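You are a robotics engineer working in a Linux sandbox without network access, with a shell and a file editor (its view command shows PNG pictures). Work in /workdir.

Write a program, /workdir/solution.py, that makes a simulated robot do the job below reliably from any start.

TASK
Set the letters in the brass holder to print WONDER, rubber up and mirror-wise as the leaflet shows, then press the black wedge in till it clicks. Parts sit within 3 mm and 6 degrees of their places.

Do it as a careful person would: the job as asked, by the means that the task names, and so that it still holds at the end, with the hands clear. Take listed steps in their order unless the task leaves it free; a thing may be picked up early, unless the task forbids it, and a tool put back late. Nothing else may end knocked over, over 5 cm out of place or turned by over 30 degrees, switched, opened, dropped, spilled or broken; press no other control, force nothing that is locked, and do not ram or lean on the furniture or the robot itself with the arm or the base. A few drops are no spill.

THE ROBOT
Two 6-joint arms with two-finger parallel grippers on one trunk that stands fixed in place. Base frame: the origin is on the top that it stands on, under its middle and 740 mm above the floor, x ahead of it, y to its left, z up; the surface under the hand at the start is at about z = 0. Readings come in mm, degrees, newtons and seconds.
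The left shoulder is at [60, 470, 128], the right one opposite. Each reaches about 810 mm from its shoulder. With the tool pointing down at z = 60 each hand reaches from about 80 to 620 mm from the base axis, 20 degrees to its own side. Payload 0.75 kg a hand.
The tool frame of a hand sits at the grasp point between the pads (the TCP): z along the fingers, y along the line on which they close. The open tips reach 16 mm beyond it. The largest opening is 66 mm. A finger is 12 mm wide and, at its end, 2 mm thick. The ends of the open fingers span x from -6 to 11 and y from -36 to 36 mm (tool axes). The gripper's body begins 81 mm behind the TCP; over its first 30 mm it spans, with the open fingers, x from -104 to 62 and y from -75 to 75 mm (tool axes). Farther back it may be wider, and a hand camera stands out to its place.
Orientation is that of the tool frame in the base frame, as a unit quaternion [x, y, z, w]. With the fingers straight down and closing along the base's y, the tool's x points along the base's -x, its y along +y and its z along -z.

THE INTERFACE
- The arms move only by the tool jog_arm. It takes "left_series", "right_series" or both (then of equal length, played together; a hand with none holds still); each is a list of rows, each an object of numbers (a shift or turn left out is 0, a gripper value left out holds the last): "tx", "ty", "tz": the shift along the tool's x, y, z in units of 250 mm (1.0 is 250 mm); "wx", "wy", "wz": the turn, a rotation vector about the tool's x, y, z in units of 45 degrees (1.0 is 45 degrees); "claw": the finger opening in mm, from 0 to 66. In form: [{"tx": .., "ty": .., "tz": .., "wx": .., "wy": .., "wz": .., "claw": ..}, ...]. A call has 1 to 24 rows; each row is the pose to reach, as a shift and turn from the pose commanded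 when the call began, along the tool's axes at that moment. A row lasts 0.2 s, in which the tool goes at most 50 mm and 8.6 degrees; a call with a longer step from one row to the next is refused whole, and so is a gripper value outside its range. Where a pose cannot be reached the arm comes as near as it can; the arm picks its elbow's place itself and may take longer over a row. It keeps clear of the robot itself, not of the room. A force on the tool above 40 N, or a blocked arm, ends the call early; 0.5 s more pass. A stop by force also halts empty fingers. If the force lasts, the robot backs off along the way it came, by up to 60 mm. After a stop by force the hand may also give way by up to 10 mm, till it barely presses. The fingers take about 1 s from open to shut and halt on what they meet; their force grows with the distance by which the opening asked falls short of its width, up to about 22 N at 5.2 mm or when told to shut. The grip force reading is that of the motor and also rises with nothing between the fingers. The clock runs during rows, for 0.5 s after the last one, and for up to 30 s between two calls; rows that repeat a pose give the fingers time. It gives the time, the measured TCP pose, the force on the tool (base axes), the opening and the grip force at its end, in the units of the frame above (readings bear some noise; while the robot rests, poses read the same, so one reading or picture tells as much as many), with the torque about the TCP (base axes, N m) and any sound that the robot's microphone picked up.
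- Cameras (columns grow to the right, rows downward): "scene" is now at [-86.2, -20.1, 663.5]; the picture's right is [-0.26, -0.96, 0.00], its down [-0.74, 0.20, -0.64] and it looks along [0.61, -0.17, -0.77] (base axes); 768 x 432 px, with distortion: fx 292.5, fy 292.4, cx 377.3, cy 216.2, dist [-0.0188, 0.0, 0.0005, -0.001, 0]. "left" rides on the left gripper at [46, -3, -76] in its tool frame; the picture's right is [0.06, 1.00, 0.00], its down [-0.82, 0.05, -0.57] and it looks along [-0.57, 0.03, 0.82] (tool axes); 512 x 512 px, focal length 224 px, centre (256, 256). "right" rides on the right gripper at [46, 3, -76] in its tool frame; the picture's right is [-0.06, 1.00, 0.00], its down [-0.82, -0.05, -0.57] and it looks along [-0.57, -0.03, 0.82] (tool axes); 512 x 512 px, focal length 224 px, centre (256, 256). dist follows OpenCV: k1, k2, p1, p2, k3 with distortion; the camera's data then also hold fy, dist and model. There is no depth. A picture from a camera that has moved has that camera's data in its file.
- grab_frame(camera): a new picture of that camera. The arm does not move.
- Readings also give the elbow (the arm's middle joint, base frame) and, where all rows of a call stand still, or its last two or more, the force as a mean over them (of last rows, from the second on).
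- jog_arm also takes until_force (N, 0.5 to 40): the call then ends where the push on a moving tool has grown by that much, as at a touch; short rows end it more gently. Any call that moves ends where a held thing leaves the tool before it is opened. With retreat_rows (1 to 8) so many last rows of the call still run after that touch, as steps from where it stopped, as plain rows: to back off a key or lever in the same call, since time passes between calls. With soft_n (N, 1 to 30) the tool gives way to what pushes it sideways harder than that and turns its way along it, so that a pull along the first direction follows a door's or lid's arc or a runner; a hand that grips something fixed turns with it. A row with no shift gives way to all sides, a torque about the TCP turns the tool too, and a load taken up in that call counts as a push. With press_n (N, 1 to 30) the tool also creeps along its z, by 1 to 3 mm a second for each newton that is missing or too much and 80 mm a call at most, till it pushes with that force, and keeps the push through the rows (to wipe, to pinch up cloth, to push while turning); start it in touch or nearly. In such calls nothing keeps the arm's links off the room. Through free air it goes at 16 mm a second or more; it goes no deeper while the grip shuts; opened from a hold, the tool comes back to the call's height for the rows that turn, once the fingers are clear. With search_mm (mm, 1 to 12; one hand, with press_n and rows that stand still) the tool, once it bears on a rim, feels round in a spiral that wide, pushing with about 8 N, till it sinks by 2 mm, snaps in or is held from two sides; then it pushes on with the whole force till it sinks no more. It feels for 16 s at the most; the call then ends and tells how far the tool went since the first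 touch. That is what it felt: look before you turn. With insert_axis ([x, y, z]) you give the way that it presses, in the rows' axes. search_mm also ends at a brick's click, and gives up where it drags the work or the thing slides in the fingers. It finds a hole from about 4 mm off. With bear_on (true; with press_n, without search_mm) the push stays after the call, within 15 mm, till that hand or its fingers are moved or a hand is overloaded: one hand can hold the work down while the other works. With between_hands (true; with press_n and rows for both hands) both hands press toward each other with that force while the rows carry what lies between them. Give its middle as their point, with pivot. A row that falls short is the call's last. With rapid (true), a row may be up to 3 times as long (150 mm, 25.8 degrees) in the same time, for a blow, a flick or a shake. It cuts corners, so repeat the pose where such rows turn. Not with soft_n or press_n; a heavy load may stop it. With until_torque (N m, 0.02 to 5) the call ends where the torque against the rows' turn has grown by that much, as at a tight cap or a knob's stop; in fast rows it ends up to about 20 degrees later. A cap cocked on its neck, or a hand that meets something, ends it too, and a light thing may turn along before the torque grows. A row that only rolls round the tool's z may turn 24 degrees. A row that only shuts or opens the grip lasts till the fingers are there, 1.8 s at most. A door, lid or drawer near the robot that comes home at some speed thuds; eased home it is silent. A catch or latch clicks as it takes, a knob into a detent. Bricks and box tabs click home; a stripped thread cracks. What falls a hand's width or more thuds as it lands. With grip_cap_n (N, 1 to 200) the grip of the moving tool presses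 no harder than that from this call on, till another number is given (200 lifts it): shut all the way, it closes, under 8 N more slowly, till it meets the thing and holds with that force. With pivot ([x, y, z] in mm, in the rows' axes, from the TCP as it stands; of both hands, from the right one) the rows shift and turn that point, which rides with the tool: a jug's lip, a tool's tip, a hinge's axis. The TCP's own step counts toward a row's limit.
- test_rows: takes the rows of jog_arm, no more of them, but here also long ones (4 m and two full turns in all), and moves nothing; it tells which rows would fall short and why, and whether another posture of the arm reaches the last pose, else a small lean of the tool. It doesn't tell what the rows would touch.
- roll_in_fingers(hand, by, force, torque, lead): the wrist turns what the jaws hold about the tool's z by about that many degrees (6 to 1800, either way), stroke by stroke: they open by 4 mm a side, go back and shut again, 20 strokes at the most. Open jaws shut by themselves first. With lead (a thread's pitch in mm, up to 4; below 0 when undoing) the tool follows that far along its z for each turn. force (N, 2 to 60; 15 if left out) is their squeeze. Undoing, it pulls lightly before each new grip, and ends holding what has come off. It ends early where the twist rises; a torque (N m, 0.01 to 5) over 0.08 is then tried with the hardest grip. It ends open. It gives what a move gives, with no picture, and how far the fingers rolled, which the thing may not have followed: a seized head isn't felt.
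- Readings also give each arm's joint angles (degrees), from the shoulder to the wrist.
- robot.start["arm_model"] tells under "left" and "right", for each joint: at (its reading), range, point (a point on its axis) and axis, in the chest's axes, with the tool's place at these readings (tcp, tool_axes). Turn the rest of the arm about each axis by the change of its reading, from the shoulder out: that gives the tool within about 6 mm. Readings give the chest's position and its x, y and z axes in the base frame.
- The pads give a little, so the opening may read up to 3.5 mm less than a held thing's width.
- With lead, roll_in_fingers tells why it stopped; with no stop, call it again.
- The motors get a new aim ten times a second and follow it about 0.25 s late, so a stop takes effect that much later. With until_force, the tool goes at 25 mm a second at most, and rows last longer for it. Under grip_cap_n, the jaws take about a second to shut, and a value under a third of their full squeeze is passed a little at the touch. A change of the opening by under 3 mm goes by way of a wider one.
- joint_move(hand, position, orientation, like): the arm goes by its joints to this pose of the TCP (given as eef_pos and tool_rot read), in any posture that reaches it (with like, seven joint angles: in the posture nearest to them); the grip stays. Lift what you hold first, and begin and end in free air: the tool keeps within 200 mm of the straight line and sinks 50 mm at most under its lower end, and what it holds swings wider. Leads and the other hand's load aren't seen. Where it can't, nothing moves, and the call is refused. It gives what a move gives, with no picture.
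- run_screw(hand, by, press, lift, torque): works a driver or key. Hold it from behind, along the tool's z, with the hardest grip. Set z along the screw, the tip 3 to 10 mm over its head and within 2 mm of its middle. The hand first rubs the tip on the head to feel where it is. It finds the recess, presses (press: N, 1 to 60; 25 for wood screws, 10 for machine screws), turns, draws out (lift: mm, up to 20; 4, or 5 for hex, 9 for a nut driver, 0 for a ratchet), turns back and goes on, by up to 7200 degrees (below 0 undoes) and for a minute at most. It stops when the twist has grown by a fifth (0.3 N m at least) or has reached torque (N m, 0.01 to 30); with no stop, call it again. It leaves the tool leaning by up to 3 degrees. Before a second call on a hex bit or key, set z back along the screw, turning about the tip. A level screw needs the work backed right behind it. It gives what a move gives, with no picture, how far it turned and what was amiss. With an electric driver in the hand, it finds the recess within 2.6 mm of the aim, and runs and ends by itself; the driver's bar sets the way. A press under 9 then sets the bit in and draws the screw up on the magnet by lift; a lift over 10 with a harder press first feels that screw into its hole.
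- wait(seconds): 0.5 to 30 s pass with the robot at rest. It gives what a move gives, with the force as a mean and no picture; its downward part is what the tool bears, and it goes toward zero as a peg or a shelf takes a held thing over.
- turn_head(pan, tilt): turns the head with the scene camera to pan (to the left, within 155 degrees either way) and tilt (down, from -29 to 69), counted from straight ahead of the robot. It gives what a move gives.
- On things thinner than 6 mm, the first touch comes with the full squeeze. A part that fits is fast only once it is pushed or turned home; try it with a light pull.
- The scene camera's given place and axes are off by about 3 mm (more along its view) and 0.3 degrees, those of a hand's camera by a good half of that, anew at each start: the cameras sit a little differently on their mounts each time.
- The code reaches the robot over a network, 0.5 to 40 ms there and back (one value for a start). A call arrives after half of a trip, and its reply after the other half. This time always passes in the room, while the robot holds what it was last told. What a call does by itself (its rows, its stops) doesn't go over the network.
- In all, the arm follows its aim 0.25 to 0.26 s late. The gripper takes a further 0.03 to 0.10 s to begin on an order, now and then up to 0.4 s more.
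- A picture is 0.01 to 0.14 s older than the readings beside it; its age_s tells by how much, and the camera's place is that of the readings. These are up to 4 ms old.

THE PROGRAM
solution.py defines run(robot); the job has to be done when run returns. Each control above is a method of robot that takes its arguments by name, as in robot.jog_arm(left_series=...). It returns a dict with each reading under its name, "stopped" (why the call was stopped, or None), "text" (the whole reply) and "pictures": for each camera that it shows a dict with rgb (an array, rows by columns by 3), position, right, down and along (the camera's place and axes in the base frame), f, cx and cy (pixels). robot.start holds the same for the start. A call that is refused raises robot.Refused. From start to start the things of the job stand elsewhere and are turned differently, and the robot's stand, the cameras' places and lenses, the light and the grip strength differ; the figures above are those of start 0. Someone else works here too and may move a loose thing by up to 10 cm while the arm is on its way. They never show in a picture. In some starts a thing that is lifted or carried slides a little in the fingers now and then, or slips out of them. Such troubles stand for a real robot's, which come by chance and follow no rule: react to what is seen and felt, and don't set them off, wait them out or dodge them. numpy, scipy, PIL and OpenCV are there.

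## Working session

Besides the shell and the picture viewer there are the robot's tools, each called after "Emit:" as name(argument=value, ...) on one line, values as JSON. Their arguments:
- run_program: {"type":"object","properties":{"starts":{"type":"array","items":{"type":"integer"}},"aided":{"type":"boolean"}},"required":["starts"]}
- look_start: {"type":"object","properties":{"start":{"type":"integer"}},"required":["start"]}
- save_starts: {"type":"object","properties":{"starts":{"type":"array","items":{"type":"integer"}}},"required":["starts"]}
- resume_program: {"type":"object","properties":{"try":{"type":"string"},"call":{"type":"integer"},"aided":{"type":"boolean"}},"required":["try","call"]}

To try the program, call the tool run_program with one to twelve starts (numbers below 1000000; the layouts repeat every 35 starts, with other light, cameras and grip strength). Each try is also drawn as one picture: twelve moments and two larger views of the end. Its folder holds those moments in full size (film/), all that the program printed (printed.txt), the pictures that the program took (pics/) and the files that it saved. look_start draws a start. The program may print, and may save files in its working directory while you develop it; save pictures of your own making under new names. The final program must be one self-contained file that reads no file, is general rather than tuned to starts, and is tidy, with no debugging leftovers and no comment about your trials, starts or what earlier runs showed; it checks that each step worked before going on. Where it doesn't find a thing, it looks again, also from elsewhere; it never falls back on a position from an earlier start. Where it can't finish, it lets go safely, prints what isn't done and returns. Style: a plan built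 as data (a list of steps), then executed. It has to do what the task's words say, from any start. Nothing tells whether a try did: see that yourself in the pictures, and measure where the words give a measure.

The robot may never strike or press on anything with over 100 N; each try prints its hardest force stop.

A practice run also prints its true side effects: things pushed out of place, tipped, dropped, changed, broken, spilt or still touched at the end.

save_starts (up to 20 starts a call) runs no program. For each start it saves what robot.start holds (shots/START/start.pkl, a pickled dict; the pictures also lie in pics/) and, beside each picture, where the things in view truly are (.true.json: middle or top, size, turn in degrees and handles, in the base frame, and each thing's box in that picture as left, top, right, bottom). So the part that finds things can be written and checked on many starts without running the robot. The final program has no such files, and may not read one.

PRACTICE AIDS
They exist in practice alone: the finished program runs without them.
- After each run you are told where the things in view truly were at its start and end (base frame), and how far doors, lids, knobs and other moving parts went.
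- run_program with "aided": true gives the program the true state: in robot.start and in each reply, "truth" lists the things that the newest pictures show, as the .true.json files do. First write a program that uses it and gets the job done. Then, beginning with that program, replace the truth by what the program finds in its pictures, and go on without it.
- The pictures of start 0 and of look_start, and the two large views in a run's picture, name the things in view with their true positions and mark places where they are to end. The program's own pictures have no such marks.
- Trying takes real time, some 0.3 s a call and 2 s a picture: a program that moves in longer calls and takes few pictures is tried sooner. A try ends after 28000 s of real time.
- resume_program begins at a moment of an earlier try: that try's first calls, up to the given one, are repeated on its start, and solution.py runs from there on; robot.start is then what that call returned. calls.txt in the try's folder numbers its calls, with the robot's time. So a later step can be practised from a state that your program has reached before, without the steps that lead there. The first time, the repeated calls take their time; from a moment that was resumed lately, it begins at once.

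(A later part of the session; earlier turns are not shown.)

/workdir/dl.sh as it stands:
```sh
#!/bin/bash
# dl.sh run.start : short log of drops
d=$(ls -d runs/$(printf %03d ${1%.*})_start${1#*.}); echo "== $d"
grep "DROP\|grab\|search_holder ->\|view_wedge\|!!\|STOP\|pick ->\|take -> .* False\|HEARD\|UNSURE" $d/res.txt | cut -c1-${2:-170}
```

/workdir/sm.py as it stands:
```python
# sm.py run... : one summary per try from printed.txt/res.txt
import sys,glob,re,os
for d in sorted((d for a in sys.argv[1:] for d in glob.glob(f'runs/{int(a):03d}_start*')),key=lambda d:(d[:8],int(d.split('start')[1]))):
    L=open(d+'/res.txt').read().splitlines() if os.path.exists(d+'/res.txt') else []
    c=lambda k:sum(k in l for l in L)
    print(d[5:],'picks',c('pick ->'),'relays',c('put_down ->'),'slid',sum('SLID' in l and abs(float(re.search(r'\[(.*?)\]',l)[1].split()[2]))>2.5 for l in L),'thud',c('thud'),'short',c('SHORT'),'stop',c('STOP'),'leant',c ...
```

View /workdir/my/m1.png

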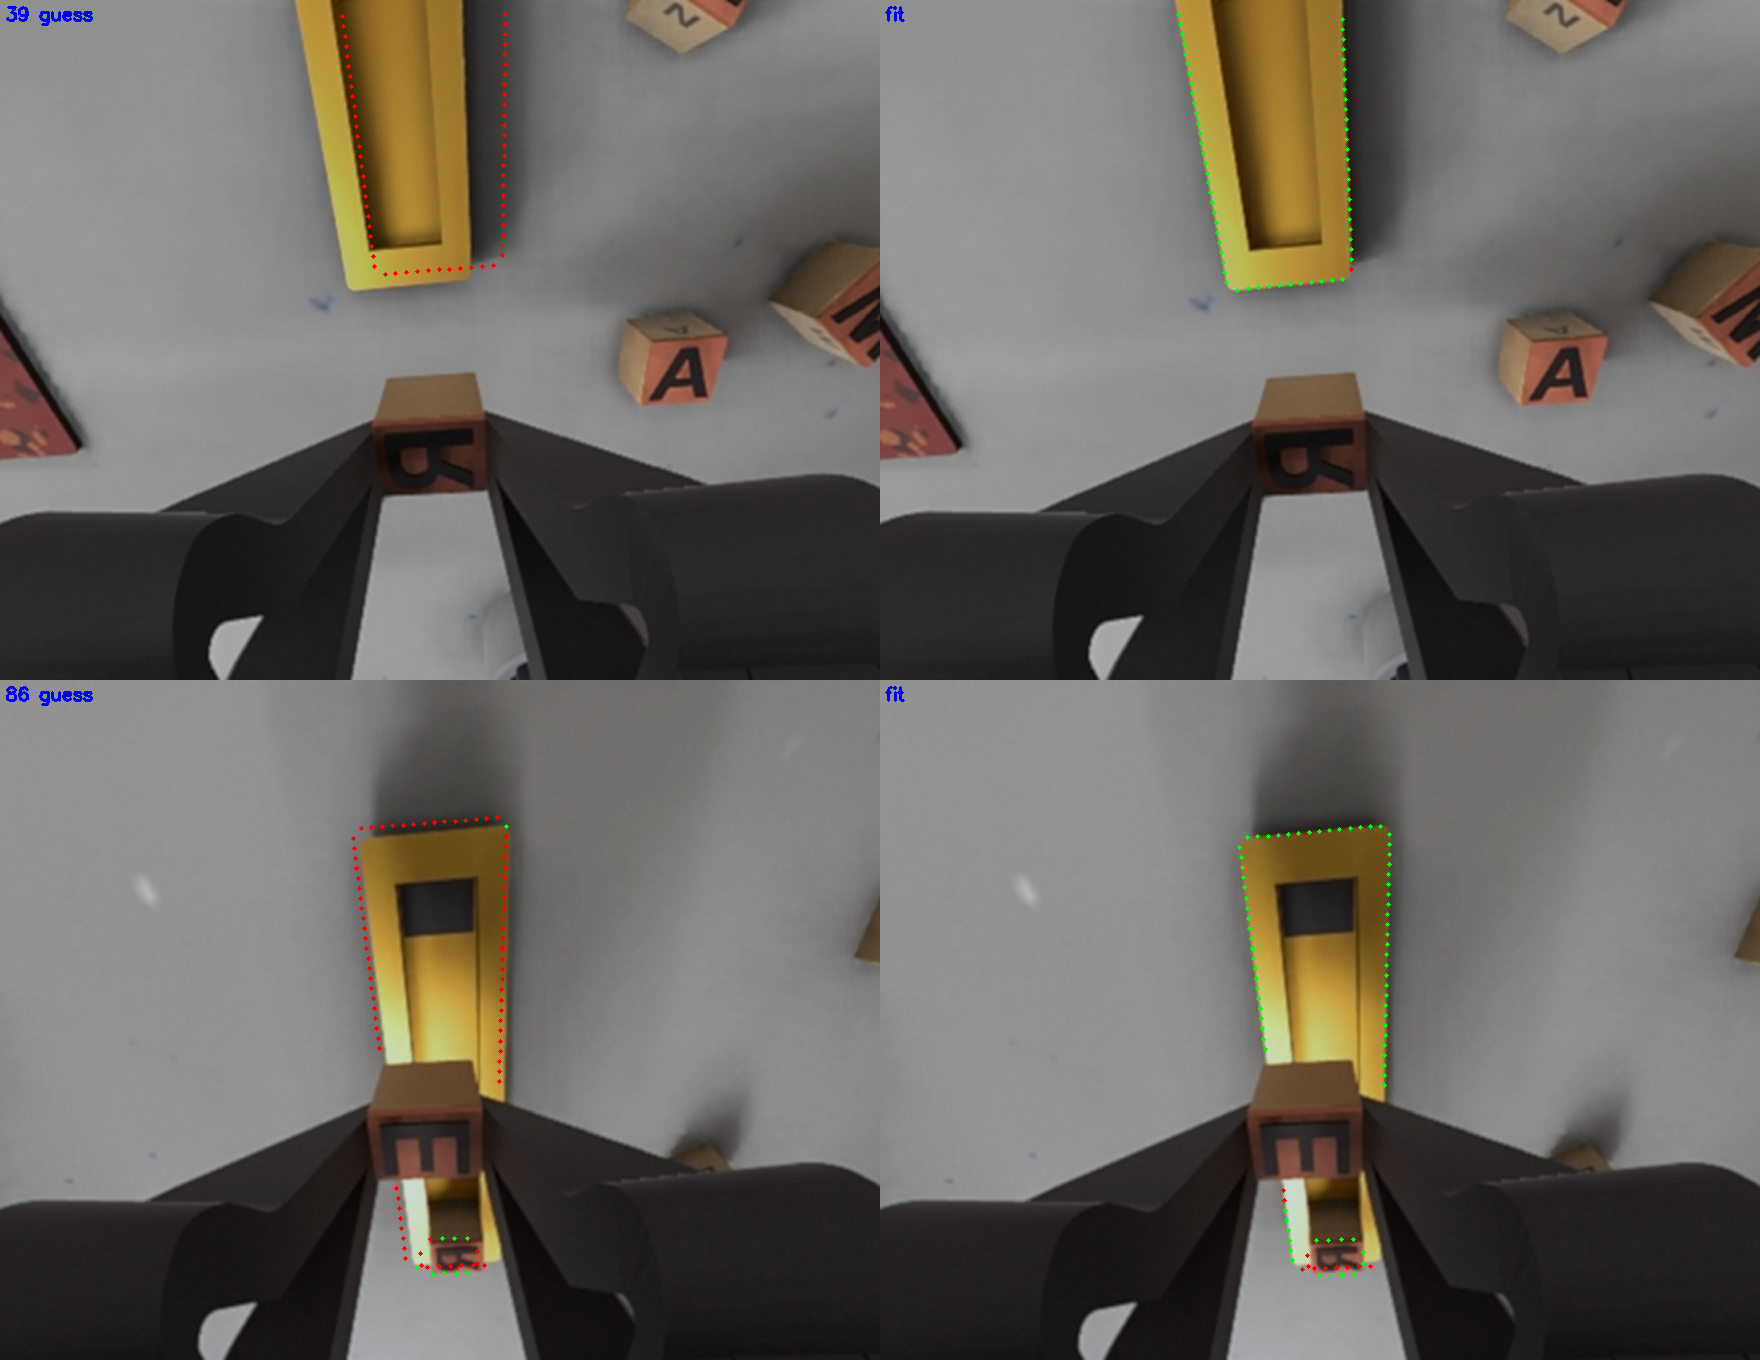

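Emit:
run_program(starts=[122,127,128,129,130,131,132,133,134,135,136,137], aided=true)

```text
start 122: the program ran to its end; ended at 367 s after 260 calls; force stops 0; side effects: none; picture: runs/036_start122/film.png
truly, at the start (base frame, mm): brass letter holder middle [281.0, -120.0, 12.0], turned 1.0 degrees; letter r stamp middle [169.0, -328.0, 16.0], turned 180.0 degrees; letter e stamp middle [473.0, -170.0, 16.0], turned 161.0 degrees; letter d stamp middle [395.0, -153.0, 16.0], turned -70.0 degrees; letter n stamp middle [416.0, -304.0, 16.0], turned -128.0 degrees; letter o stamp middle [203.0, -178.0, 16.0], turned -167.0 degrees; letter w stamp middle [221.0, -47.0, 16.0], turned 13.0 degrees; locking wedge middle [378.0, 23.0, 14.0], turned 143.0 degrees; shrine column middle [423.0, 395.0, 69.0], turned -90.0 degrees; shrine column middle [423.0, 335.0, 69.0], turned -90.0 degrees; letter s stamp middle [338.0, -410.0, 16.0], turned -90.0 degrees; shrine plinth middle [318.0, 545.0, 10.0], turned -90.0 degrees; column stand middle [423.0, 365.0, 10.0], turned -90.0 degrees; leaflet middle [626.0, 545.0, 133.0], turned -90.0 degrees; shrine roof middle [298.0, 320.0, 22.0], turned -90.0 degrees; brass finial middle [413.0, 270.0, 15.0], turned -90.0 degrees
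truly, at the end (base frame, mm): brass letter holder middle [281.0, -120.0, 12.0], turned 0.0 degrees; letter r stamp middle [222.0, -121.0, 27.0], turned 0.0 degrees; letter e stamp middle [238.0, -121.0, 27.0], turned 0.0 degrees; letter d stamp middle [254.0, -121.0, 27.0], turned 0.0 degrees; letter n stamp middle [273.0, -120.0, 27.0], turned -180.0 degrees; letter o stamp middle [294.0, -120.0, 27.0], turned -180.0 degrees; letter w stamp middle [318.0, -120.0, 27.0], turned 0.0 degrees; locking wedge middle [340.0, -120.0, 25.0], turned -179.0 degrees; shrine column middle [423.0, 395.0, 69.0], turned -90.0 degrees; shrine column middle [423.0, 335.0, 69.0], turned -90.0 degrees; letter s stamp middle [338.0, -410.0, 16.0], turned -90.0 degrees; shrine plinth middle [318.0, 545.0, 10.0], turned -90.0 degrees; column stand middle [423.0, 365.0, 10.0], turned -90.0 degrees; leaflet middle [626.0, 545.0, 133.0], turned -90.0 degrees; shrine roof middle [298.0, 320.0, 22.0], turned -90.0 degrees; brass finial middle [413.0, 270.0, 15.0], turned -90.0 degrees
WONDER is set and the wedge has clicked.
calls 260 clock 367.3 cpu 12

start 127: the program ran to its end; ended at 339 s after 232 calls; force stops 0; side effects: none; picture: runs/036_start127/film.png
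truly, at the start (base frame, mm): brass letter holder middle [327.0, -219.0, 12.0], turned -131.0 degrees; letter r stamp middle [385.0, -371.0, 16.0], turned -71.0 degrees; letter e stamp middle [268.0, 22.0, 16.0], turned -124.0 degrees; letter d stamp middle [454.0, -76.0, 16.0], turned -147.0 degrees; letter n stamp middle [423.0, -245.0, 16.0], turned 122.0 degrees; letter o stamp middle [268.0, -567.0, 16.0], turned 58.0 degrees; letter w stamp middle [179.0, -139.0, 16.0], turned 156.0 degrees; locking wedge middle [450.0, -318.0, 14.0], turned 127.0 degrees; shrine column middle [423.0, 345.0, 69.0], turned -90.0 degrees; shrine plinth middle [318.0, 495.0, 10.0], turned -90.0 degrees; shrine column middle [423.0, 285.0, 69.0], turned -90.0 degrees; column stand middle [423.0, 315.0, 10.0], turned -90.0 degrees; leaflet middle [627.0, 495.0, 133.0], turned -90.0 degrees; shrine roof middle [298.0, 270.0, 22.0], turned -90.0 degrees; brass finial middle [413.0, 220.0, 15.0], turned -90.0 degrees; slotted panel stand middle [333.0, 720.0, 10.0], turned -90.0 degrees
truly, at the end (base frame, mm): brass letter holder middle [327.0, -218.0, 12.0], turned -131.0 degrees; letter r stamp middle [366.0, -175.0, 27.0], turned -131.0 degrees; letter e stamp middle [355.0, -186.0, 27.0], turned -131.0 degrees; letter d stamp middle [344.0, -199.0, 27.0], turned -131.0 degrees; letter n stamp middle [332.0, -213.0, 27.0], turned -131.0 degrees; letter o stamp middle [318.0, -228.0, 27.0], turned 49.0 degrees; letter w stamp middle [303.0, -247.0, 27.0], turned -130.0 degrees; locking wedge middle [288.0, -263.0, 25.0], turned 49.0 degrees; shrine column middle [423.0, 345.0, 69.0], turned -90.0 degrees; shrine plinth middle [318.0, 495.0, 10.0], turned -90.0 degrees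; letter s stamp middle [338.0, -460.0, 16.0], turned -90.0 degrees; shrine column middle [423.0, 285.0, 69.0], turned -90.0 degrees; column stand middle [423.0, 315.0, 10.0], turned -90.0 degrees; leaflet middle [627.0, 495.0, 133.0], turned -90.0 degrees; shrine roof middle [298.0, 270.0, 22.0], turned -90.0 degrees; brass finial middle [413.0, 220.0, 15.0], turned -90.0 degrees
Trying to press the wedge in till it clicks: the wedge does not go down into the channel.
WONDER is set and the wedge has clicked.
calls 232 clock 338.9 cpu 12

start 128: the program ran to its end; ended at 422 s after 352 calls; force stops 0; side effects: none; picture: runs/036_start128/film.png
truly, at the start (base frame, mm): brass letter holder middle [233.0, 89.0, 12.0], turned -44.0 degrees; letter r stamp middle [370.0, -195.0, 16.0], turned 79.0 degrees; letter e stamp middle [375.0, 14.0, 16.0], turned 122.0 degrees; letter d stamp middle [344.0, 99.0, 16.0], turned 33.0 degrees; letter n stamp middle [216.0, -463.0, 16.0], turned 67.0 degrees; letter o stamp middle [329.0, -327.0, 16.0], turned 143.0 degrees; letter w stamp middle [453.0, -64.0, 16.0], turned 71.0 degrees; locking wedge middle [328.0, -210.0, 14.0], turned 51.0 degrees; letter a stamp middle [268.0, -20.0, 16.0], turned -90.0 degrees; brass finial middle [413.0, 220.0, 15.0], turned -90.0 degrees; brass finial middle [413.0, 270.0, 15.0], turned -90.0 degrees; letter s stamp middle [338.0, -410.0, 16.0], turned -90.0 degrees; shrine column middle [423.0, 335.0, 69.0], turned -90.0 degrees; leaflet middle [616.0, -183.0, 133.0], turned -92.0 degrees; shrine roof middle [298.0, 320.0, 22.0], turned -90.0 degrees; moss paint tub middle [678.0, 105.0, 23.0], turned -90.0 degrees
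truly, at the end (base frame, mm): brass letter holder middle [233.0, 89.0, 12.0], turned -44.0 degrees; letter r stamp middle [190.0, 129.0, 27.0], turned -44.0 degrees; letter e stamp middle [202.0, 119.0, 27.0], turned -44.0 degrees; letter d stamp middle [214.0, 108.0, 27.0], turned -44.0 degrees; letter n stamp middle [227.0, 95.0, 27.0], turned -44.0 degrees; letter o stamp middle [242.0, 81.0, 27.0], turned 136.0 degrees; letter w stamp middle [260.0, 64.0, 27.0], turned -44.0 degrees; locking wedge middle [276.0, 48.0, 25.0], turned -44.0 degrees; shrine column middle [423.0, 395.0, 69.0], turned -90.0 degrees; shrine column middle [423.0, 335.0, 69.0], turned -90.0 degrees; letter s stamp middle [338.0, -410.0, 16.0], turned -90.0 degrees; shrine plinth middle [318.0, 545.0, 10.0], turned -90.0 degrees; column stand middle [423.0, 365.0, 10.0], turned -90.0 degrees; leaflet middle [627.0, 545.0, 133.0], turned -90.0 degrees; shrine roof middle [298.0, 320.0, 22.0], turned -90.0 degrees; brass finial middle [413.0, 270.0, 15.0], turned -90.0 degrees
WONDER is set and the wedge has clicked.
calls 352 clock 422.3 cpu 13

start 129: the program ran to its end; ended at 333 s after 220 calls; force stops 0; side effects: none; picture: runs/036_start129/film.png
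truly, at the start (base frame, mm): brass letter holder middle [362.0, -172.0, 12.0], turned -90.0 degrees; letter r stamp middle [318.0, -301.0, 16.0], turned 162.0 degrees; letter e stamp middle [239.0, -119.0, 16.0], turned 40.0 degrees; letter d stamp middle [334.0, 10.0, 16.0], turned 80.0 degrees; letter n stamp middle [421.0, -294.0, 16.0], turned -26.0 degrees; letter o stamp middle [325.0, -356.0, 16.0], turned 13.0 degrees; letter w stamp middle [235.0, -185.0, 16.0], turned 108.0 degrees; locking wedge middle [307.0, -170.0, 14.0], turned -32.0 degrees; letter a stamp middle [218.0, -70.0, 16.0], turned -90.0 degrees; brass finial middle [363.0, 170.0, 15.0], turned -90.0 degrees; brass finial middle [363.0, 220.0, 15.0], turned -90.0 degrees; letter s stamp middle [288.0, -460.0, 16.0], turned -90.0 degrees; shrine column middle [373.0, 285.0, 69.0], turned -90.0 degrees; shrine roof middle [248.0, 270.0, 22.0], turned -90.0 degrees; leaflet middle [573.0, -259.0, 133.0], turned -93.0 degrees; shrine column middle [373.0, 345.0, 69.0], turned -90.0 degrees
truly, at the end (base frame, mm): brass letter holder middle [362.0, -172.0, 12.0], turned -90.0 degrees; letter r stamp middle [362.0, -114.0, 27.0], turned -90.0 degrees; letter e stamp middle [362.0, -129.0, 27.0], turned -90.0 degrees; letter d stamp middle [362.0, -146.0, 27.0], turned -90.0 degrees; letter n stamp middle [362.0, -164.0, 27.0], turned 90.0 degrees; letter o stamp middle [362.0, -185.0, 27.0], turned -90.0 degrees; letter w stamp middle [362.0, -209.0, 27.0], turned -90.0 degrees; locking wedge middle [362.0, -232.0, 25.0], turned 90.0 degrees; shrine column middle [373.0, 345.0, 69.0], turned -90.0 degrees; leaflet middle [577.0, 495.0, 133.0], turned -90.0 degrees; letter s stamp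 middle [288.0, -460.0, 16.0], turned -90.0 degrees; shrine column middle [373.0, 285.0, 69.0], turned -90.0 degrees; shrine plinth middle [268.0, 495.0, 10.0], turned -90.0 degrees; column stand middle [373.0, 315.0, 10.0], turned -90.0 degrees; leaflet middle [573.0, -259.0, 133.0], turned -93.0 degrees; plum paint tub middle [628.0, -545.0, 23.0], turned -105.0 degrees
Trying to set the R: stopped in row 14 (right hand): the held thing left the tool; the commanded pose is now the measured one.
WONDER is set and the wedge has clicked.
calls 220 clock 333.4 cpu 11

start 130: the program ran to its end; ended at 328 s after 303 calls; force stops 0; side effects: none; picture: runs/036_start130/film.png
truly, at the start (base frame, mm): brass letter holder middle [378.0, -199.0, 12.0], turned -160.0 degrees; letter r stamp middle [410.0, -481.0, 16.0], turned 171.0 degrees; letter e stamp middle [152.0, -240.0, 16.0], turned 43.0 degrees; letter d stamp middle [197.0, -63.0, 16.0], turned 163.0 degrees; letter n stamp middle [392.0, -296.0, 16.0], turned -131.0 degrees; letter o stamp middle [259.0, -219.0, 16.0], turned 20.0 degrees; letter w stamp middle [234.0, 91.0, 16.0], turned 140.0 degrees; locking wedge middle [221.0, -439.0, 14.0], turned 151.0 degrees; shrine column middle [423.0, 395.0, 69.0], turned -90.0 degrees; shrine column middle [423.0, 335.0, 69.0], turned -90.0 degrees; shrine plinth middle [318.0, 545.0, 10.0], turned -90.0 degrees; column stand middle [423.0, 365.0, 10.0], turned -90.0 degrees; leaflet middle [626.0, 545.0, 133.0], turned -90.0 degrees; shrine roof middle [298.0, 320.0, 22.0], turned -90.0 degrees; brass finial middle [413.0, 270.0, 15.0], turned -90.0 degrees; brass finial middle [413.0, 220.0, 15.0], turned -90.0 degrees
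truly, at the end (base frame, mm): brass letter holder middle [379.0, -197.0, 12.0], turned -160.0 degrees; letter r stamp middle [434.0, -177.0, 27.0], turned -160.0 degrees; letter e stamp middle [419.0, -182.0, 27.0], turned -160.0 degrees; letter d stamp middle [404.0, -188.0, 27.0], turned -160.0 degrees; letter n stamp middle [386.0, -194.0, 27.0], turned 20.0 degrees; letter o stamp middle [367.0, -201.0, 27.0], turned -160.0 degrees; letter w stamp middle [344.0, -210.0, 27.0], turned -160.0 degrees; locking wedge middle [323.0, -218.0, 25.0], turned 20.0 degrees; shrine column middle [423.0, 395.0, 69.0], turned -90.0 degrees; shrine column middle [423.0, 335.0, 69.0], turned -90.0 degrees; shrine plinth middle [318.0, 545.0, 10.0], turned -90.0 degrees; column stand middle [423.0, 365.0, 10.0], turned -90.0 degrees; letter s stamp middle [338.0, -410.0, 16.0], turned -90.0 degrees; leaflet middle [626.0, 545.0, 133.0], turned -90.0 degrees; shrine roof middle [298.0, 320.0, 22.0], turned -90.0 degrees; brass finial middle [413.0, 270.0, 15.0], turned -90.0 degrees
WONDER is set and the wedge has clicked.
calls 303 clock 328.4 cpu 12

start 131: the program ran to its end; ended at 337 s after 219 calls; force stops 0; side effects: none; picture: runs/036_start131/film.png
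truly, at the start (base frame, mm): brass letter holder middle [415.0, -166.0, 12.0], turned 2.0 degrees; letter r stamp middle [464.0, -244.0, 16.0], turned 65.0 degrees; letter e stamp middle [173.0, 62.0, 16.0], turned -83.0 degrees; letter d stamp middle [367.0, -95.0, 16.0], turned 74.0 degrees; letter n stamp middle [269.0, -69.0, 16.0], turned -172.0 degrees; letter o stamp middle [204.0, -66.0, 16.0], turned 117.0 degrees; letter w stamp middle [320.0, -231.0, 16.0], turned -180.0 degrees; locking wedge middle [233.0, -233.0, 14.0], turned -52.0 degrees; letter a stamp middle [268.0, -20.0, 16.0], turned -90.0 degrees; letter s stamp middle [338.0, -410.0, 16.0], turned -90.0 degrees; brass finial middle [413.0, 220.0, 15.0], turned -90.0 degrees; brass finial middle [413.0, 270.0, 15.0], turned -90.0 degrees; leaflet middle [615.0, -229.0, 133.0], turned -91.0 degrees; shrine column middle [423.0, 335.0, 69.0], turned -90.0 degrees; shrine roof middle [298.0, 320.0, 22.0], turned -90.0 degrees; shrine column middle [423.0, 395.0, 69.0], turned -90.0 degrees
truly, at the end (base frame, mm): brass letter holder middle [414.0, -167.0, 12.0], turned 2.0 degrees; letter r stamp middle [356.0, -169.0, 27.0], turned 2.0 degrees; letter e stamp middle [372.0, -169.0, 27.0], turned 2.0 degrees; letter d stamp middle [388.0, -168.0, 27.0], turned 2.0 degrees; letter n stamp middle [407.0, -167.0, 27.0], turned -178.0 degrees; letter o stamp middle [427.0, -166.0, 27.0], turned 2.0 degrees; letter w stamp middle [452.0, -165.0, 27.0], turned 2.0 degrees; locking wedge middle [474.0, -165.0, 25.0], turned 2.0 degrees; shrine column middle [423.0, 395.0, 69.0], turned -90.0 degrees; shrine column middle [423.0, 335.0, 69.0], turned -90.0 degrees; letter s stamp middle [338.0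, -410.0, 16.0], turned -90.0 degrees; shrine plinth middle [318.0, 545.0, 10.0], turned -90.0 degrees; column stand middle [423.0, 365.0, 10.0], turned -90.0 degrees; leaflet middle [627.0, 545.0, 133.0], turned -90.0 degrees; shrine roof middle [298.0, 320.0, 22.0], turned -90.0 degrees; brass finial middle [413.0, 270.0, 15.0], turned -90.0 degrees
Trying to set the R: the R is not where it was.
WONDER is set and the wedge has clicked.
calls 219 clock 337.4 cpu 10

start 132: the program ran to its end; ended at 334 s after 297 calls; force stops 0; side effects: none; picture: runs/036_start132/film.png
truly, at the start (base frame, mm): brass letter holder middle [420.0, -405.0, 12.0], turned -120.0 degrees; letter r stamp middle [367.0, -299.0, 16.0], turned -12.0 degrees; letter e stamp middle [248.0, -153.0, 16.0], turned -12.0 degrees; letter d stamp middle [323.0, -259.0, 16.0], turned 117.0 degrees; letter n stamp middle [218.0, -360.0, 16.0], turned 5.0 degrees; letter o stamp middle [271.0, -84.0, 16.0], turned 119.0 degrees; letter w stamp middle [265.0, 44.0, 16.0], turned -47.0 degrees; locking wedge middle [209.0, -486.0, 14.0], turned -69.0 degrees; letter a stamp middle [268.0, -20.0, 16.0], turned -90.0 degrees; letter s stamp middle [338.0, -410.0, 16.0], turned -90.0 degrees; brass finial middle [413.0, 220.0, 15.0], turned -90.0 degrees; brass finial middle [413.0, 270.0, 15.0], turned -90.0 degrees; leaflet middle [606.0, -181.0, 133.0], turned -90.0 degrees; shrine roof middle [298.0, 320.0, 22.0], turned -90.0 degrees; shrine column middle [423.0, 335.0, 69.0], turned -90.0 degrees; plum paint tub middle [678.0, -495.0, 23.0], turned -105.0 degrees
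truly, at the end (base frame, mm): brass letter holder middle [420.0, -405.0, 12.0], turned -120.0 degrees; letter r stamp middle [449.0, -354.0, 27.0], turned -120.0 degrees; letter e stamp middle [442.0, -368.0, 27.0], turned -120.0 degrees; letter d stamp middle [433.0, -383.0, 27.0], turned -120.0 degrees; letter n stamp middle [424.0, -399.0, 27.0], turned -120.0 degrees; letter o stamp middle [414.0, -417.0, 27.0], turned -120.0 degrees; letter w stamp middle [401.0, -437.0, 27.0], turned -120.0 degrees; locking wedge middle [391.0, -457.0, 25.0], turned -120.0 degrees; shrine column middle [423.0, 395.0, 69.0], turned -90.0 degrees; shrine column middle [423.0, 335.0, 69.0], turned -90.0 degrees; letter s stamp middle [338.0, -410.0, 16.0], turned -90.0 degrees; column stand middle [423.0, 365.0, 10.0], turned -90.0 degrees; shrine plinth middle [318.0, 545.0, 10.0], turned -90.0 degrees; leaflet middle [626.0, 545.0, 133.0], turned -90.0 degrees; shrine roof middle [298.0, 320.0, 22.0], turned -90.0 degrees; brass finial middle [413.0, 270.0, 15.0], turned -90.0 degrees
WONDER is set and the wedge has clicked.
calls 297 clock 334.4 cpu 13

start 133: the program ran to its end; ended at 351 s after 296 calls; force stops 0; side effects: none; picture: runs/036_start133/film.png
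truly, at the start (base frame, mm): brass letter holder middle [256.0, -251.0, 12.0], turned 92.0 degrees; letter r stamp middle [180.0, -507.0, 16.0], turned -127.0 degrees; letter e stamp middle [247.0, 42.0, 16.0], turned -160.0 degrees; letter d stamp middle [176.0, -122.0, 16.0], turned 19.0 degrees; letter n stamp middle [67.0, -270.0, 16.0], turned -79.0 degrees; letter o stamp middle [370.0, -316.0, 16.0], turned -14.0 degrees; letter w stamp middle [119.0, -218.0, 16.0], turned 51.0 degrees; locking wedge middle [331.0, -197.0, 14.0], turned -165.0 degrees; leaflet middle [527.0, 495.0, 133.0], turned -90.0 degrees; shrine column middle [323.0, 345.0, 69.0], turned -90.0 degrees; shrine column middle [323.0, 285.0, 69.0], turned -90.0 degrees; letter s stamp middle [238.0, -460.0, 16.0], turned -90.0 degrees; column stand middle [323.0, 315.0, 10.0], turned -90.0 degrees; shrine plinth middle [218.0, 495.0, 10.0], turned -90.0 degrees; plum paint tub middle [578.0, -545.0, 23.0], turned -105.0 degrees; leaflet middle [512.0, -205.0, 133.0], turned -89.0 degrees
truly, at the end (base frame, mm): brass letter holder middle [255.0, -258.0, 12.0], turned 92.0 degrees; letter r stamp middle [257.0, -317.0, 27.0], turned 92.0 degrees; letter e stamp middle [257.0, -301.0, 27.0], turned 92.0 degrees; letter d stamp middle [256.0, -285.0, 27.0], turned 92.0 degrees; letter n stamp middle [256.0, -266.0, 27.0], turned -88.0 degrees; letter o stamp middle [255.0, -245.0, 27.0], turned -88.0 degrees; letter w stamp middle [254.0, -221.0, 27.0], turned 92.0 degrees; locking wedge middle [254.0, -199.0, 25.0], turned 92.0 degrees; leaflet middle [527.0, 495.0, 133.0], turned -90.0 degrees; shrine column middle [323.0, 345.0, 69.0], turned -90.0 degrees; shrine column middle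 [323.0, 285.0, 69.0], turned -90.0 degrees; column stand middle [323.0, 315.0, 10.0], turned -90.0 degrees; shrine plinth middle [218.0, 495.0, 10.0], turned -90.0 degrees; letter s stamp middle [238.0, -460.0, 16.0], turned -90.0 degrees; plum paint tub middle [578.0, -545.0, 23.0], turned -105.0 degrees; brass finial middle [313.0, 220.0, 15.0], turned -90.0 degrees
WONDER is set and the wedge has clicked.
calls 296 clock 350.9 cpu 12

start 134: the program ran to its end; ended at 1096 s after 662 calls; force stops 0; side effects: none; picture: runs/036_start134/film.png
truly, at the start (base frame, mm): brass letter holder middle [429.0, 42.0, 12.0], turned -170.0 degrees; letter r stamp middle [377.0, -221.0, 16.0], turned -131.0 degrees; letter e stamp middle [442.0, -213.0, 16.0], turned -67.0 degrees; letter d stamp middle [174.0, 5.0, 16.0], turned -126.0 degrees; letter n stamp middle [291.0, -207.0, 16.0], turned 0.0 degrees; letter o stamp middle [176.0, -142.0, 16.0], turned -9.0 degrees; letter w stamp middle [299.0, -109.0, 16.0], turned -36.0 degrees; locking wedge middle [363.0, -284.0, 14.0], turned -15.0 degrees; letter a stamp middle [268.0, -20.0, 16.0], turned -90.0 degrees; brass finial middle [413.0, 220.0, 15.0], turned -90.0 degrees; letter s stamp middle [338.0, -410.0, 16.0], turned -90.0 degrees; brass finial middle [413.0, 270.0, 15.0], turned -90.0 degrees; shrine column middle [423.0, 335.0, 69.0], turned -90.0 degrees; shrine roof middle [298.0, 320.0, 22.0], turned -90.0 degrees; leaflet middle [621.0, -169.0, 133.0], turned -90.0 degrees; shrine column middle [423.0, 395.0, 69.0], turned -90.0 degrees
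truly, at the end (base frame, mm): brass letter holder middle [429.0, 43.0, 12.0], turned -170.0 degrees; letter r stamp middle [379.0, -88.0, 16.0], turned -80.0 degrees; letter e stamp middle [232.0, -87.0, 16.0], turned 70.0 degrees; letter d stamp middle [174.0, 5.0, 16.0], turned -126.0 degrees; letter n stamp middle [291.0, -207.0, 16.0], turned 0.0 degrees; letter o stamp middle [176.0, -142.0, 16.0], turned -9.0 degrees; letter w stamp middle [299.0, -109.0, 16.0], turned -36.0 degrees; locking wedge middle [363.0, -284.0, 14.0], turned -15.0 degrees; shrine column middle [423.0, 395.0, 69.0], turned -90.0 degrees; shrine column middle [423.0, 335.0, 69.0], turned -90.0 degrees; letter s stamp middle [338.0, -410.0, 16.0], turned -90.0 degrees; column stand middle [423.0, 365.0, 10.0], turned -90.0 degrees; shrine plinth middle [318.0, 545.0, 10.0], turned -90.0 degrees; leaflet middle [627.0, 545.0, 133.0], turned -90.0 degrees; shrine roof middle [298.0, 320.0, 22.0], turned -90.0 degrees; brass finial middle [413.0, 270.0, 15.0], turned -90.0 degrees
Trying to set the R: the R is not where it was.
Trying to set the E: the R is not in its place.
Trying to set the E: the E is no longer there.
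Trying to set the E: the E is no longer there.
Trying to set the E: the E is no longer there.
Trying to set the E: the E is no longer there.
Trying to set the E: the holder is not where it was.
Trying to set the E: the R is not in its place.
Trying to set the E: the holder is not where it was.
Trying to set the E: the R is not in its place.
Trying to set the E: the holder is not where it was.
Not done: set the E; set the D; set the N; set the O; set the W; press the wedge in till it clicks; take the hands away.
calls 662 clock 1096.3 cpu 55

start 135: the program ran to its end; ended at 354 s after 244 calls; force stops 0; side effects: none; picture: runs/036_start135/film.png
truly, at the start (base frame, mm): brass letter holder middle [284.0, -306.0, 12.0], turned -2.0 degrees; letter r stamp middle [235.0, -175.0, 16.0], turned 180.0 degrees; letter e stamp middle [392.0, 87.0, 16.0], turned 75.0 degrees; letter d stamp middle [268.0, 82.0, 16.0], turned 15.0 degrees; letter n stamp middle [309.0, -45.0, 16.0], turned 111.0 degrees; letter o stamp middle [208.0, -361.0, 16.0], turned -165.0 degrees; letter w stamp middle [322.0, -160.0, 16.0], turned 143.0 degrees; locking wedge middle [273.0, -107.0, 14.0], turned 156.0 degrees; letter a stamp middle [268.0, -20.0, 16.0], turned -90.0 degrees; brass finial middle [413.0, 220.0, 15.0], turned -90.0 degrees; letter s stamp middle [338.0, -410.0, 16.0], turned -90.0 degrees; brass finial middle [413.0, 270.0, 15.0], turned -90.0 degrees; shrine roof middle [298.0, 320.0, 22.0], turned -90.0 degrees; leaflet middle [589.0, -195.0, 133.0], turned -95.0 degrees; shrine column middle [423.0, 335.0, 69.0], turned -90.0 degrees; column stand middle [423.0, 365.0, 10.0], turned -90.0 degrees
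truly, at the end (base frame, mm): brass letter holder middle [284.0, -306.0, 12.0], turned -2.0 degrees; letter r stamp middle [225.0, -304.0, 27.0], turned -2.0 degrees; letter e stamp middle [241.0, -305.0, 27.0], turned -2.0 degrees; letter d stamp middle [257.0, -305.0, 27.0], turned -2.0 degrees; letter n stamp middle [276.0, -305.0, 27.0], turned -2.0 degrees; letter o stamp middle [297.0, -306.0, 27.0], turned 178.0 degrees; letter w stamp middle [321.0, -307.0, 27.0], turned -2.0 degrees; locking wedge middle [343.0, -308.0, 25.0], turned 178.0 degrees; shrine column middle [423.0, 395.0, 69.0], turned -90.0 degrees; shrine column middle [423.0, 335.0, 69.0], turned -90.0 degrees; letter s stamp middle [338.0, -410.0, 16.0], turned -90.0 degrees; shrine plinth middle [318.0, 545.0, 10.0], turned -90.0 degrees; column stand middle [423.0, 365.0, 10.0], turned -90.0 degrees; leaflet middle [627.0, 545.0, 133.0], turned -90.0 degrees; shrine roof middle [298.0, 320.0, 22.0], turned -90.0 degrees; brass finial middle [413.0, 270.0, 15.0], turned -90.0 degrees
WONDER is set and the wedge has clicked.
calls 244 clock 354.0 cpu 14

start 136: the program ran to its end; ended at 552 s after 516 calls; force stops 0; side effects: none; picture: runs/036_start136/film.png
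truly, at the start (base frame, mm): brass letter holder middle [88.0, -231.0, 12.0], turned -128.0 degrees; letter r stamp middle [344.0, -112.0, 16.0], turned -125.0 degrees; letter e stamp middle [138.0, -119.0, 16.0], turned -51.0 degrees; letter d stamp middle [205.0, -238.0, 16.0], turned 123.0 degrees; letter n stamp middle [280.0, -346.0, 16.0], turned 64.0 degrees; letter o stamp middle [363.0, -288.0, 16.0], turned 5.0 degrees; letter w stamp middle [372.0, -60.0, 16.0], turned 67.0 degrees; locking wedge middle [70.0, -354.0, 14.0], turned 115.0 degrees; shrine column middle [323.0, 395.0, 69.0], turned -90.0 degrees; leaflet middle [527.0, 545.0, 133.0], turned -90.0 degrees; shrine column middle [323.0, 335.0, 69.0], turned -90.0 degrees; column stand middle [323.0, 365.0, 10.0], turned -90.0 degrees; letter s stamp middle [238.0, -410.0, 16.0], turned -90.0 degrees; plum paint tub middle [578.0, -495.0, 23.0], turned -105.0 degrees; shrine plinth middle [218.0, 545.0, 10.0], turned -90.0 degrees; brass finial middle [313.0, 270.0, 15.0], turned -90.0 degrees
truly, at the end (base frame, mm): brass letter holder middle [88.0, -231.0, 12.0], turned -128.0 degrees; letter r stamp middle [124.0, -185.0, 27.0], turned -128.0 degrees; letter e stamp middle [114.0, -197.0, 27.0], turned -128.0 degrees; letter d stamp middle [104.0, -210.0, 27.0], turned -128.0 degrees; letter n stamp middle [92.0, -225.0, 27.0], turned -128.0 degrees; letter o stamp middle [80.0, -241.0, 27.0], turned 52.0 degrees; letter w stamp middle [65.0, -260.0, 27.0], turned -128.0 degrees; locking wedge middle [52.0, -278.0, 25.0], turned -127.0 degrees; shrine column middle [323.0, 395.0, 69.0], turned -90.0 degrees; leaflet middle [527.0, 545.0, 133.0], turned -90.0 degrees; shrine column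 middle [323.0, 335.0, 69.0], turned -90.0 degrees; column stand middle [323.0, 365.0, 10.0], turned -90.0 degrees; shrine plinth middle [218.0, 545.0, 10.0], turned -90.0 degrees; letter s stamp middle [238.0, -410.0, 16.0], turned -90.0 degrees; plum paint tub middle [578.0, -495.0, 23.0], turned -105.0 degrees; brass finial middle [313.0, 270.0, 15.0], turned -90.0 degrees
Trying to press the wedge in till it clicks: the wedge is nowhere to be seen.
Trying to press the wedge in till it clicks: the wedge is nowhere to be seen.
WONDER is set and the wedge has clicked.
calls 516 clock 551.7 cpu 21

start 137: the program ran to its end; ended at 353 s after 241 calls; force stops 0; side effects: none; picture: runs/036_start137/film.png
truly, at the start (base frame, mm): brass letter holder middle [301.0, -274.0, 12.0], turned 59.0 degrees; letter r stamp middle [289.0, -397.0, 16.0], turned 57.0 degrees; letter e stamp middle [423.0, 10.0, 16.0], turned -110.0 degrees; letter d stamp middle [420.0, -241.0, 16.0], turned -111.0 degrees; letter n stamp middle [413.0, -351.0, 16.0], turned -166.0 degrees; letter o stamp middle [357.0, -54.0, 16.0], turned -113.0 degrees; letter w stamp middle [190.0, -6.0, 16.0], turned -47.0 degrees; locking wedge middle [140.0, -178.0, 14.0], turned 58.0 degrees; shrine column middle [423.0, 395.0, 69.0], turned -90.0 degrees; shrine column middle [423.0, 335.0, 69.0], turned -90.0 degrees; shrine plinth middle [318.0, 545.0, 10.0], turned -90.0 degrees; column stand middle [423.0, 365.0, 10.0], turned -90.0 degrees; leaflet middle [626.0, 545.0, 133.0], turned -90.0 degrees; shrine roof middle [298.0, 320.0, 22.0], turned -90.0 degrees; brass finial middle [413.0, 270.0, 15.0], turned -90.0 degrees; brass finial middle [413.0, 220.0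, 15.0], turned -90.0 degrees
truly, at the end (base frame, mm): brass letter holder middle [301.0, -274.0, 12.0], turned 59.0 degrees; letter r stamp middle [272.0, -324.0, 27.0], turned 59.0 degrees; letter e stamp middle [279.0, -311.0, 27.0], turned 59.0 degrees; letter d stamp middle [288.0, -296.0, 27.0], turned 59.0 degrees; letter n stamp middle [298.0, -280.0, 27.0], turned -121.0 degrees; letter o stamp middle [308.0, -263.0, 27.0], turned -121.0 degrees; letter w stamp middle [321.0, -242.0, 27.0], turned 59.0 degrees; locking wedge middle [332.0, -223.0, 25.0], turned -120.0 degrees; shrine column middle [423.0, 395.0, 69.0], turned -90.0 degrees; shrine column middle [423.0, 335.0, 69.0], turned -90.0 degrees; letter s stamp middle [338.0, -410.0, 16.0], turned -90.0 degrees; shrine plinth middle [318.0, 545.0, 10.0], turned -90.0 degrees; column stand middle [423.0, 365.0, 10.0], turned -90.0 degrees; leaflet middle [626.0, 545.0, 133.0], turned -90.0 degrees; shrine roof middle [298.0, 320.0, 22.0], turned -90.0 degrees; brass finial middle [413.0, 270.0, 15.0], turned -90.0 degrees
Trying to set the N: the N is not where it was.
Trying to set the O: the O has left the fingers.
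WONDER is set and the wedge has clicked.
calls 241 clock 352.6 cpu 14
```

```bash
cd /workdir && ./dl.sh 36.134 | cut -c1-220 | head -70; python3 sm.py 36
```

```text
== runs/036_start134
 20    29   !! pick the R is not where it was
 33    49  pick -> R right w 20.9 direct 1 hold [ 7.9  0.5 31.9] pitch 21
 64   105  pick -> E right w 20.7 direct 1 hold [ 3.1 -0.3 30.6] pitch -37
 93   161    grab E at [ 1.7  0.4 30. ] TRUE in holder [26.3 -0.6 27. ] tilt 0
 93   161   search_holder -> TRUE in holder [26.3 -0.6 27. ] tilt 0
153   240   !! pick the E is no longer there
164   263    grab E at [ 0.9  0.1 30. ] TRUE in holder [26.3 -0.6 27. ] tilt 0
164   263   search_holder -> TRUE in holder [26.3 -0.6 27. ] tilt 0
224   342   !! pick the E is no longer there
236   366    grab E at [ 2.   0.7 30. ] TRUE in holder [26.3 -0.6 27. ] tilt 0
236   366   search_holder -> TRUE in holder [26.3 -0.6 27. ] tilt 0
296   444   !! pick the E is no longer there
307   466    grab E at [-0.3  0.9 30. ] TRUE in holder [26.3 -0.6 27. ] tilt 0
307   466   search_holder -> TRUE in holder [26.3 -0.6 27. ] tilt 0
366   544   !! pick the E is no longer there
377   566    grab E at [-9.2  0.9 30. ] TRUE in holder [26.3 -0.6 27. ] tilt 0
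395   596        HOLD UNSURE {}
407   612   search_holder -> TRUE in holder [27.3 -0.7 27. ] tilt 0
426   649  pick -> E right w 20.7 direct 0 hold [-10.3  -0.2  24.3] pitch -54
428   655     HOLD UNSURE {}
450   697    grab E at [30.8 -1.1 30. ] TRUE in holder [27.3 -0.7 27. ] tilt 0
475   738   search_holder -> TRUE in holder [236.8  58.8  66. ] tilt 0
494   772  pick -> E left w 20.7 direct 1 hold [ 5.8 -0.1 31.3] pitch 12
496   775   !! insert the holder is not where it was
534   857    grab E at [17.2  0.3 30. ] TRUE in holder [13.1 -0.3 27. ] tilt 0
554   887   search_holder -> TRUE in holder [236.8  58.8  55. ] tilt 1
573   921  pick -> E left w 20.7 direct 1 hold [ 6.7 -0.  30.1] pitch 12
575   924   !! insert the holder is not where it was
611  1001    grab E at [18.7  0.3 30. ] TRUE in holder [15.3  0.3 27. ] tilt 0
631  1033   search_holder -> TRUE in holder [237.8  58.6  59. ] tilt 1
647  1064  pick -> E left w 20.7 direct 1 hold [ 6.  -0.1 31.8] pitch 11
649  1066   !! insert the holder is not where it was
036_start122 picks 8 relays 1 slid 0 thud 0 short 0 stop 0 leant 0 maxF 10 left 1 calls 259
036_start127 picks 8 relays 1 slid 0 thud 0 short 0 stop 0 leant 0 maxF 16 left 0 calls 231
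036_start128 picks 9 relays 2 slid 0 thud 0 short 0 stop 0 leant 0 maxF 8 left 4 calls 350
036_start129 picks 8 relays 0 slid 1 thud 0 short 0 stop 1 leant 0 maxF 9 left 0 calls 219
036_start130 picks 7 relays 0 slid 0 thud 0 short 0 stop 0 leant 0 maxF 11 left 0 calls 302
036_start131 picks 7 relays 0 slid 1 thud 0 short 0 stop 0 leant 0 maxF 9 left 0 calls 218
036_start132 picks 8 relays 1 slid 1 thud 0 short 0 stop 0 leant 0 maxF 9 left 0 calls 296
036_start133 picks 8 relays 1 slid 0 thud 0 short 0 stop 0 leant 0 maxF 10 left 0 calls 295
036_start134 picks 6 relays 6 slid 1 thud 0 short 0 stop 0 leant 0 maxF 8 left 3 calls 660
036_start135 picks 8 relays 1 slid 0 thud 0 short 0 stop 0 leant 0 maxF 12 left 1 calls 243
036_start136 picks 8 relays 1 slid 0 thud 0 short 0 stop 0 leant 0 maxF 11 left 0 calls 515
036_start137 picks 7 relays 0 slid 1 thud 0 short 0 stop 0 leant 0 maxF 8 left 0 calls 240
```

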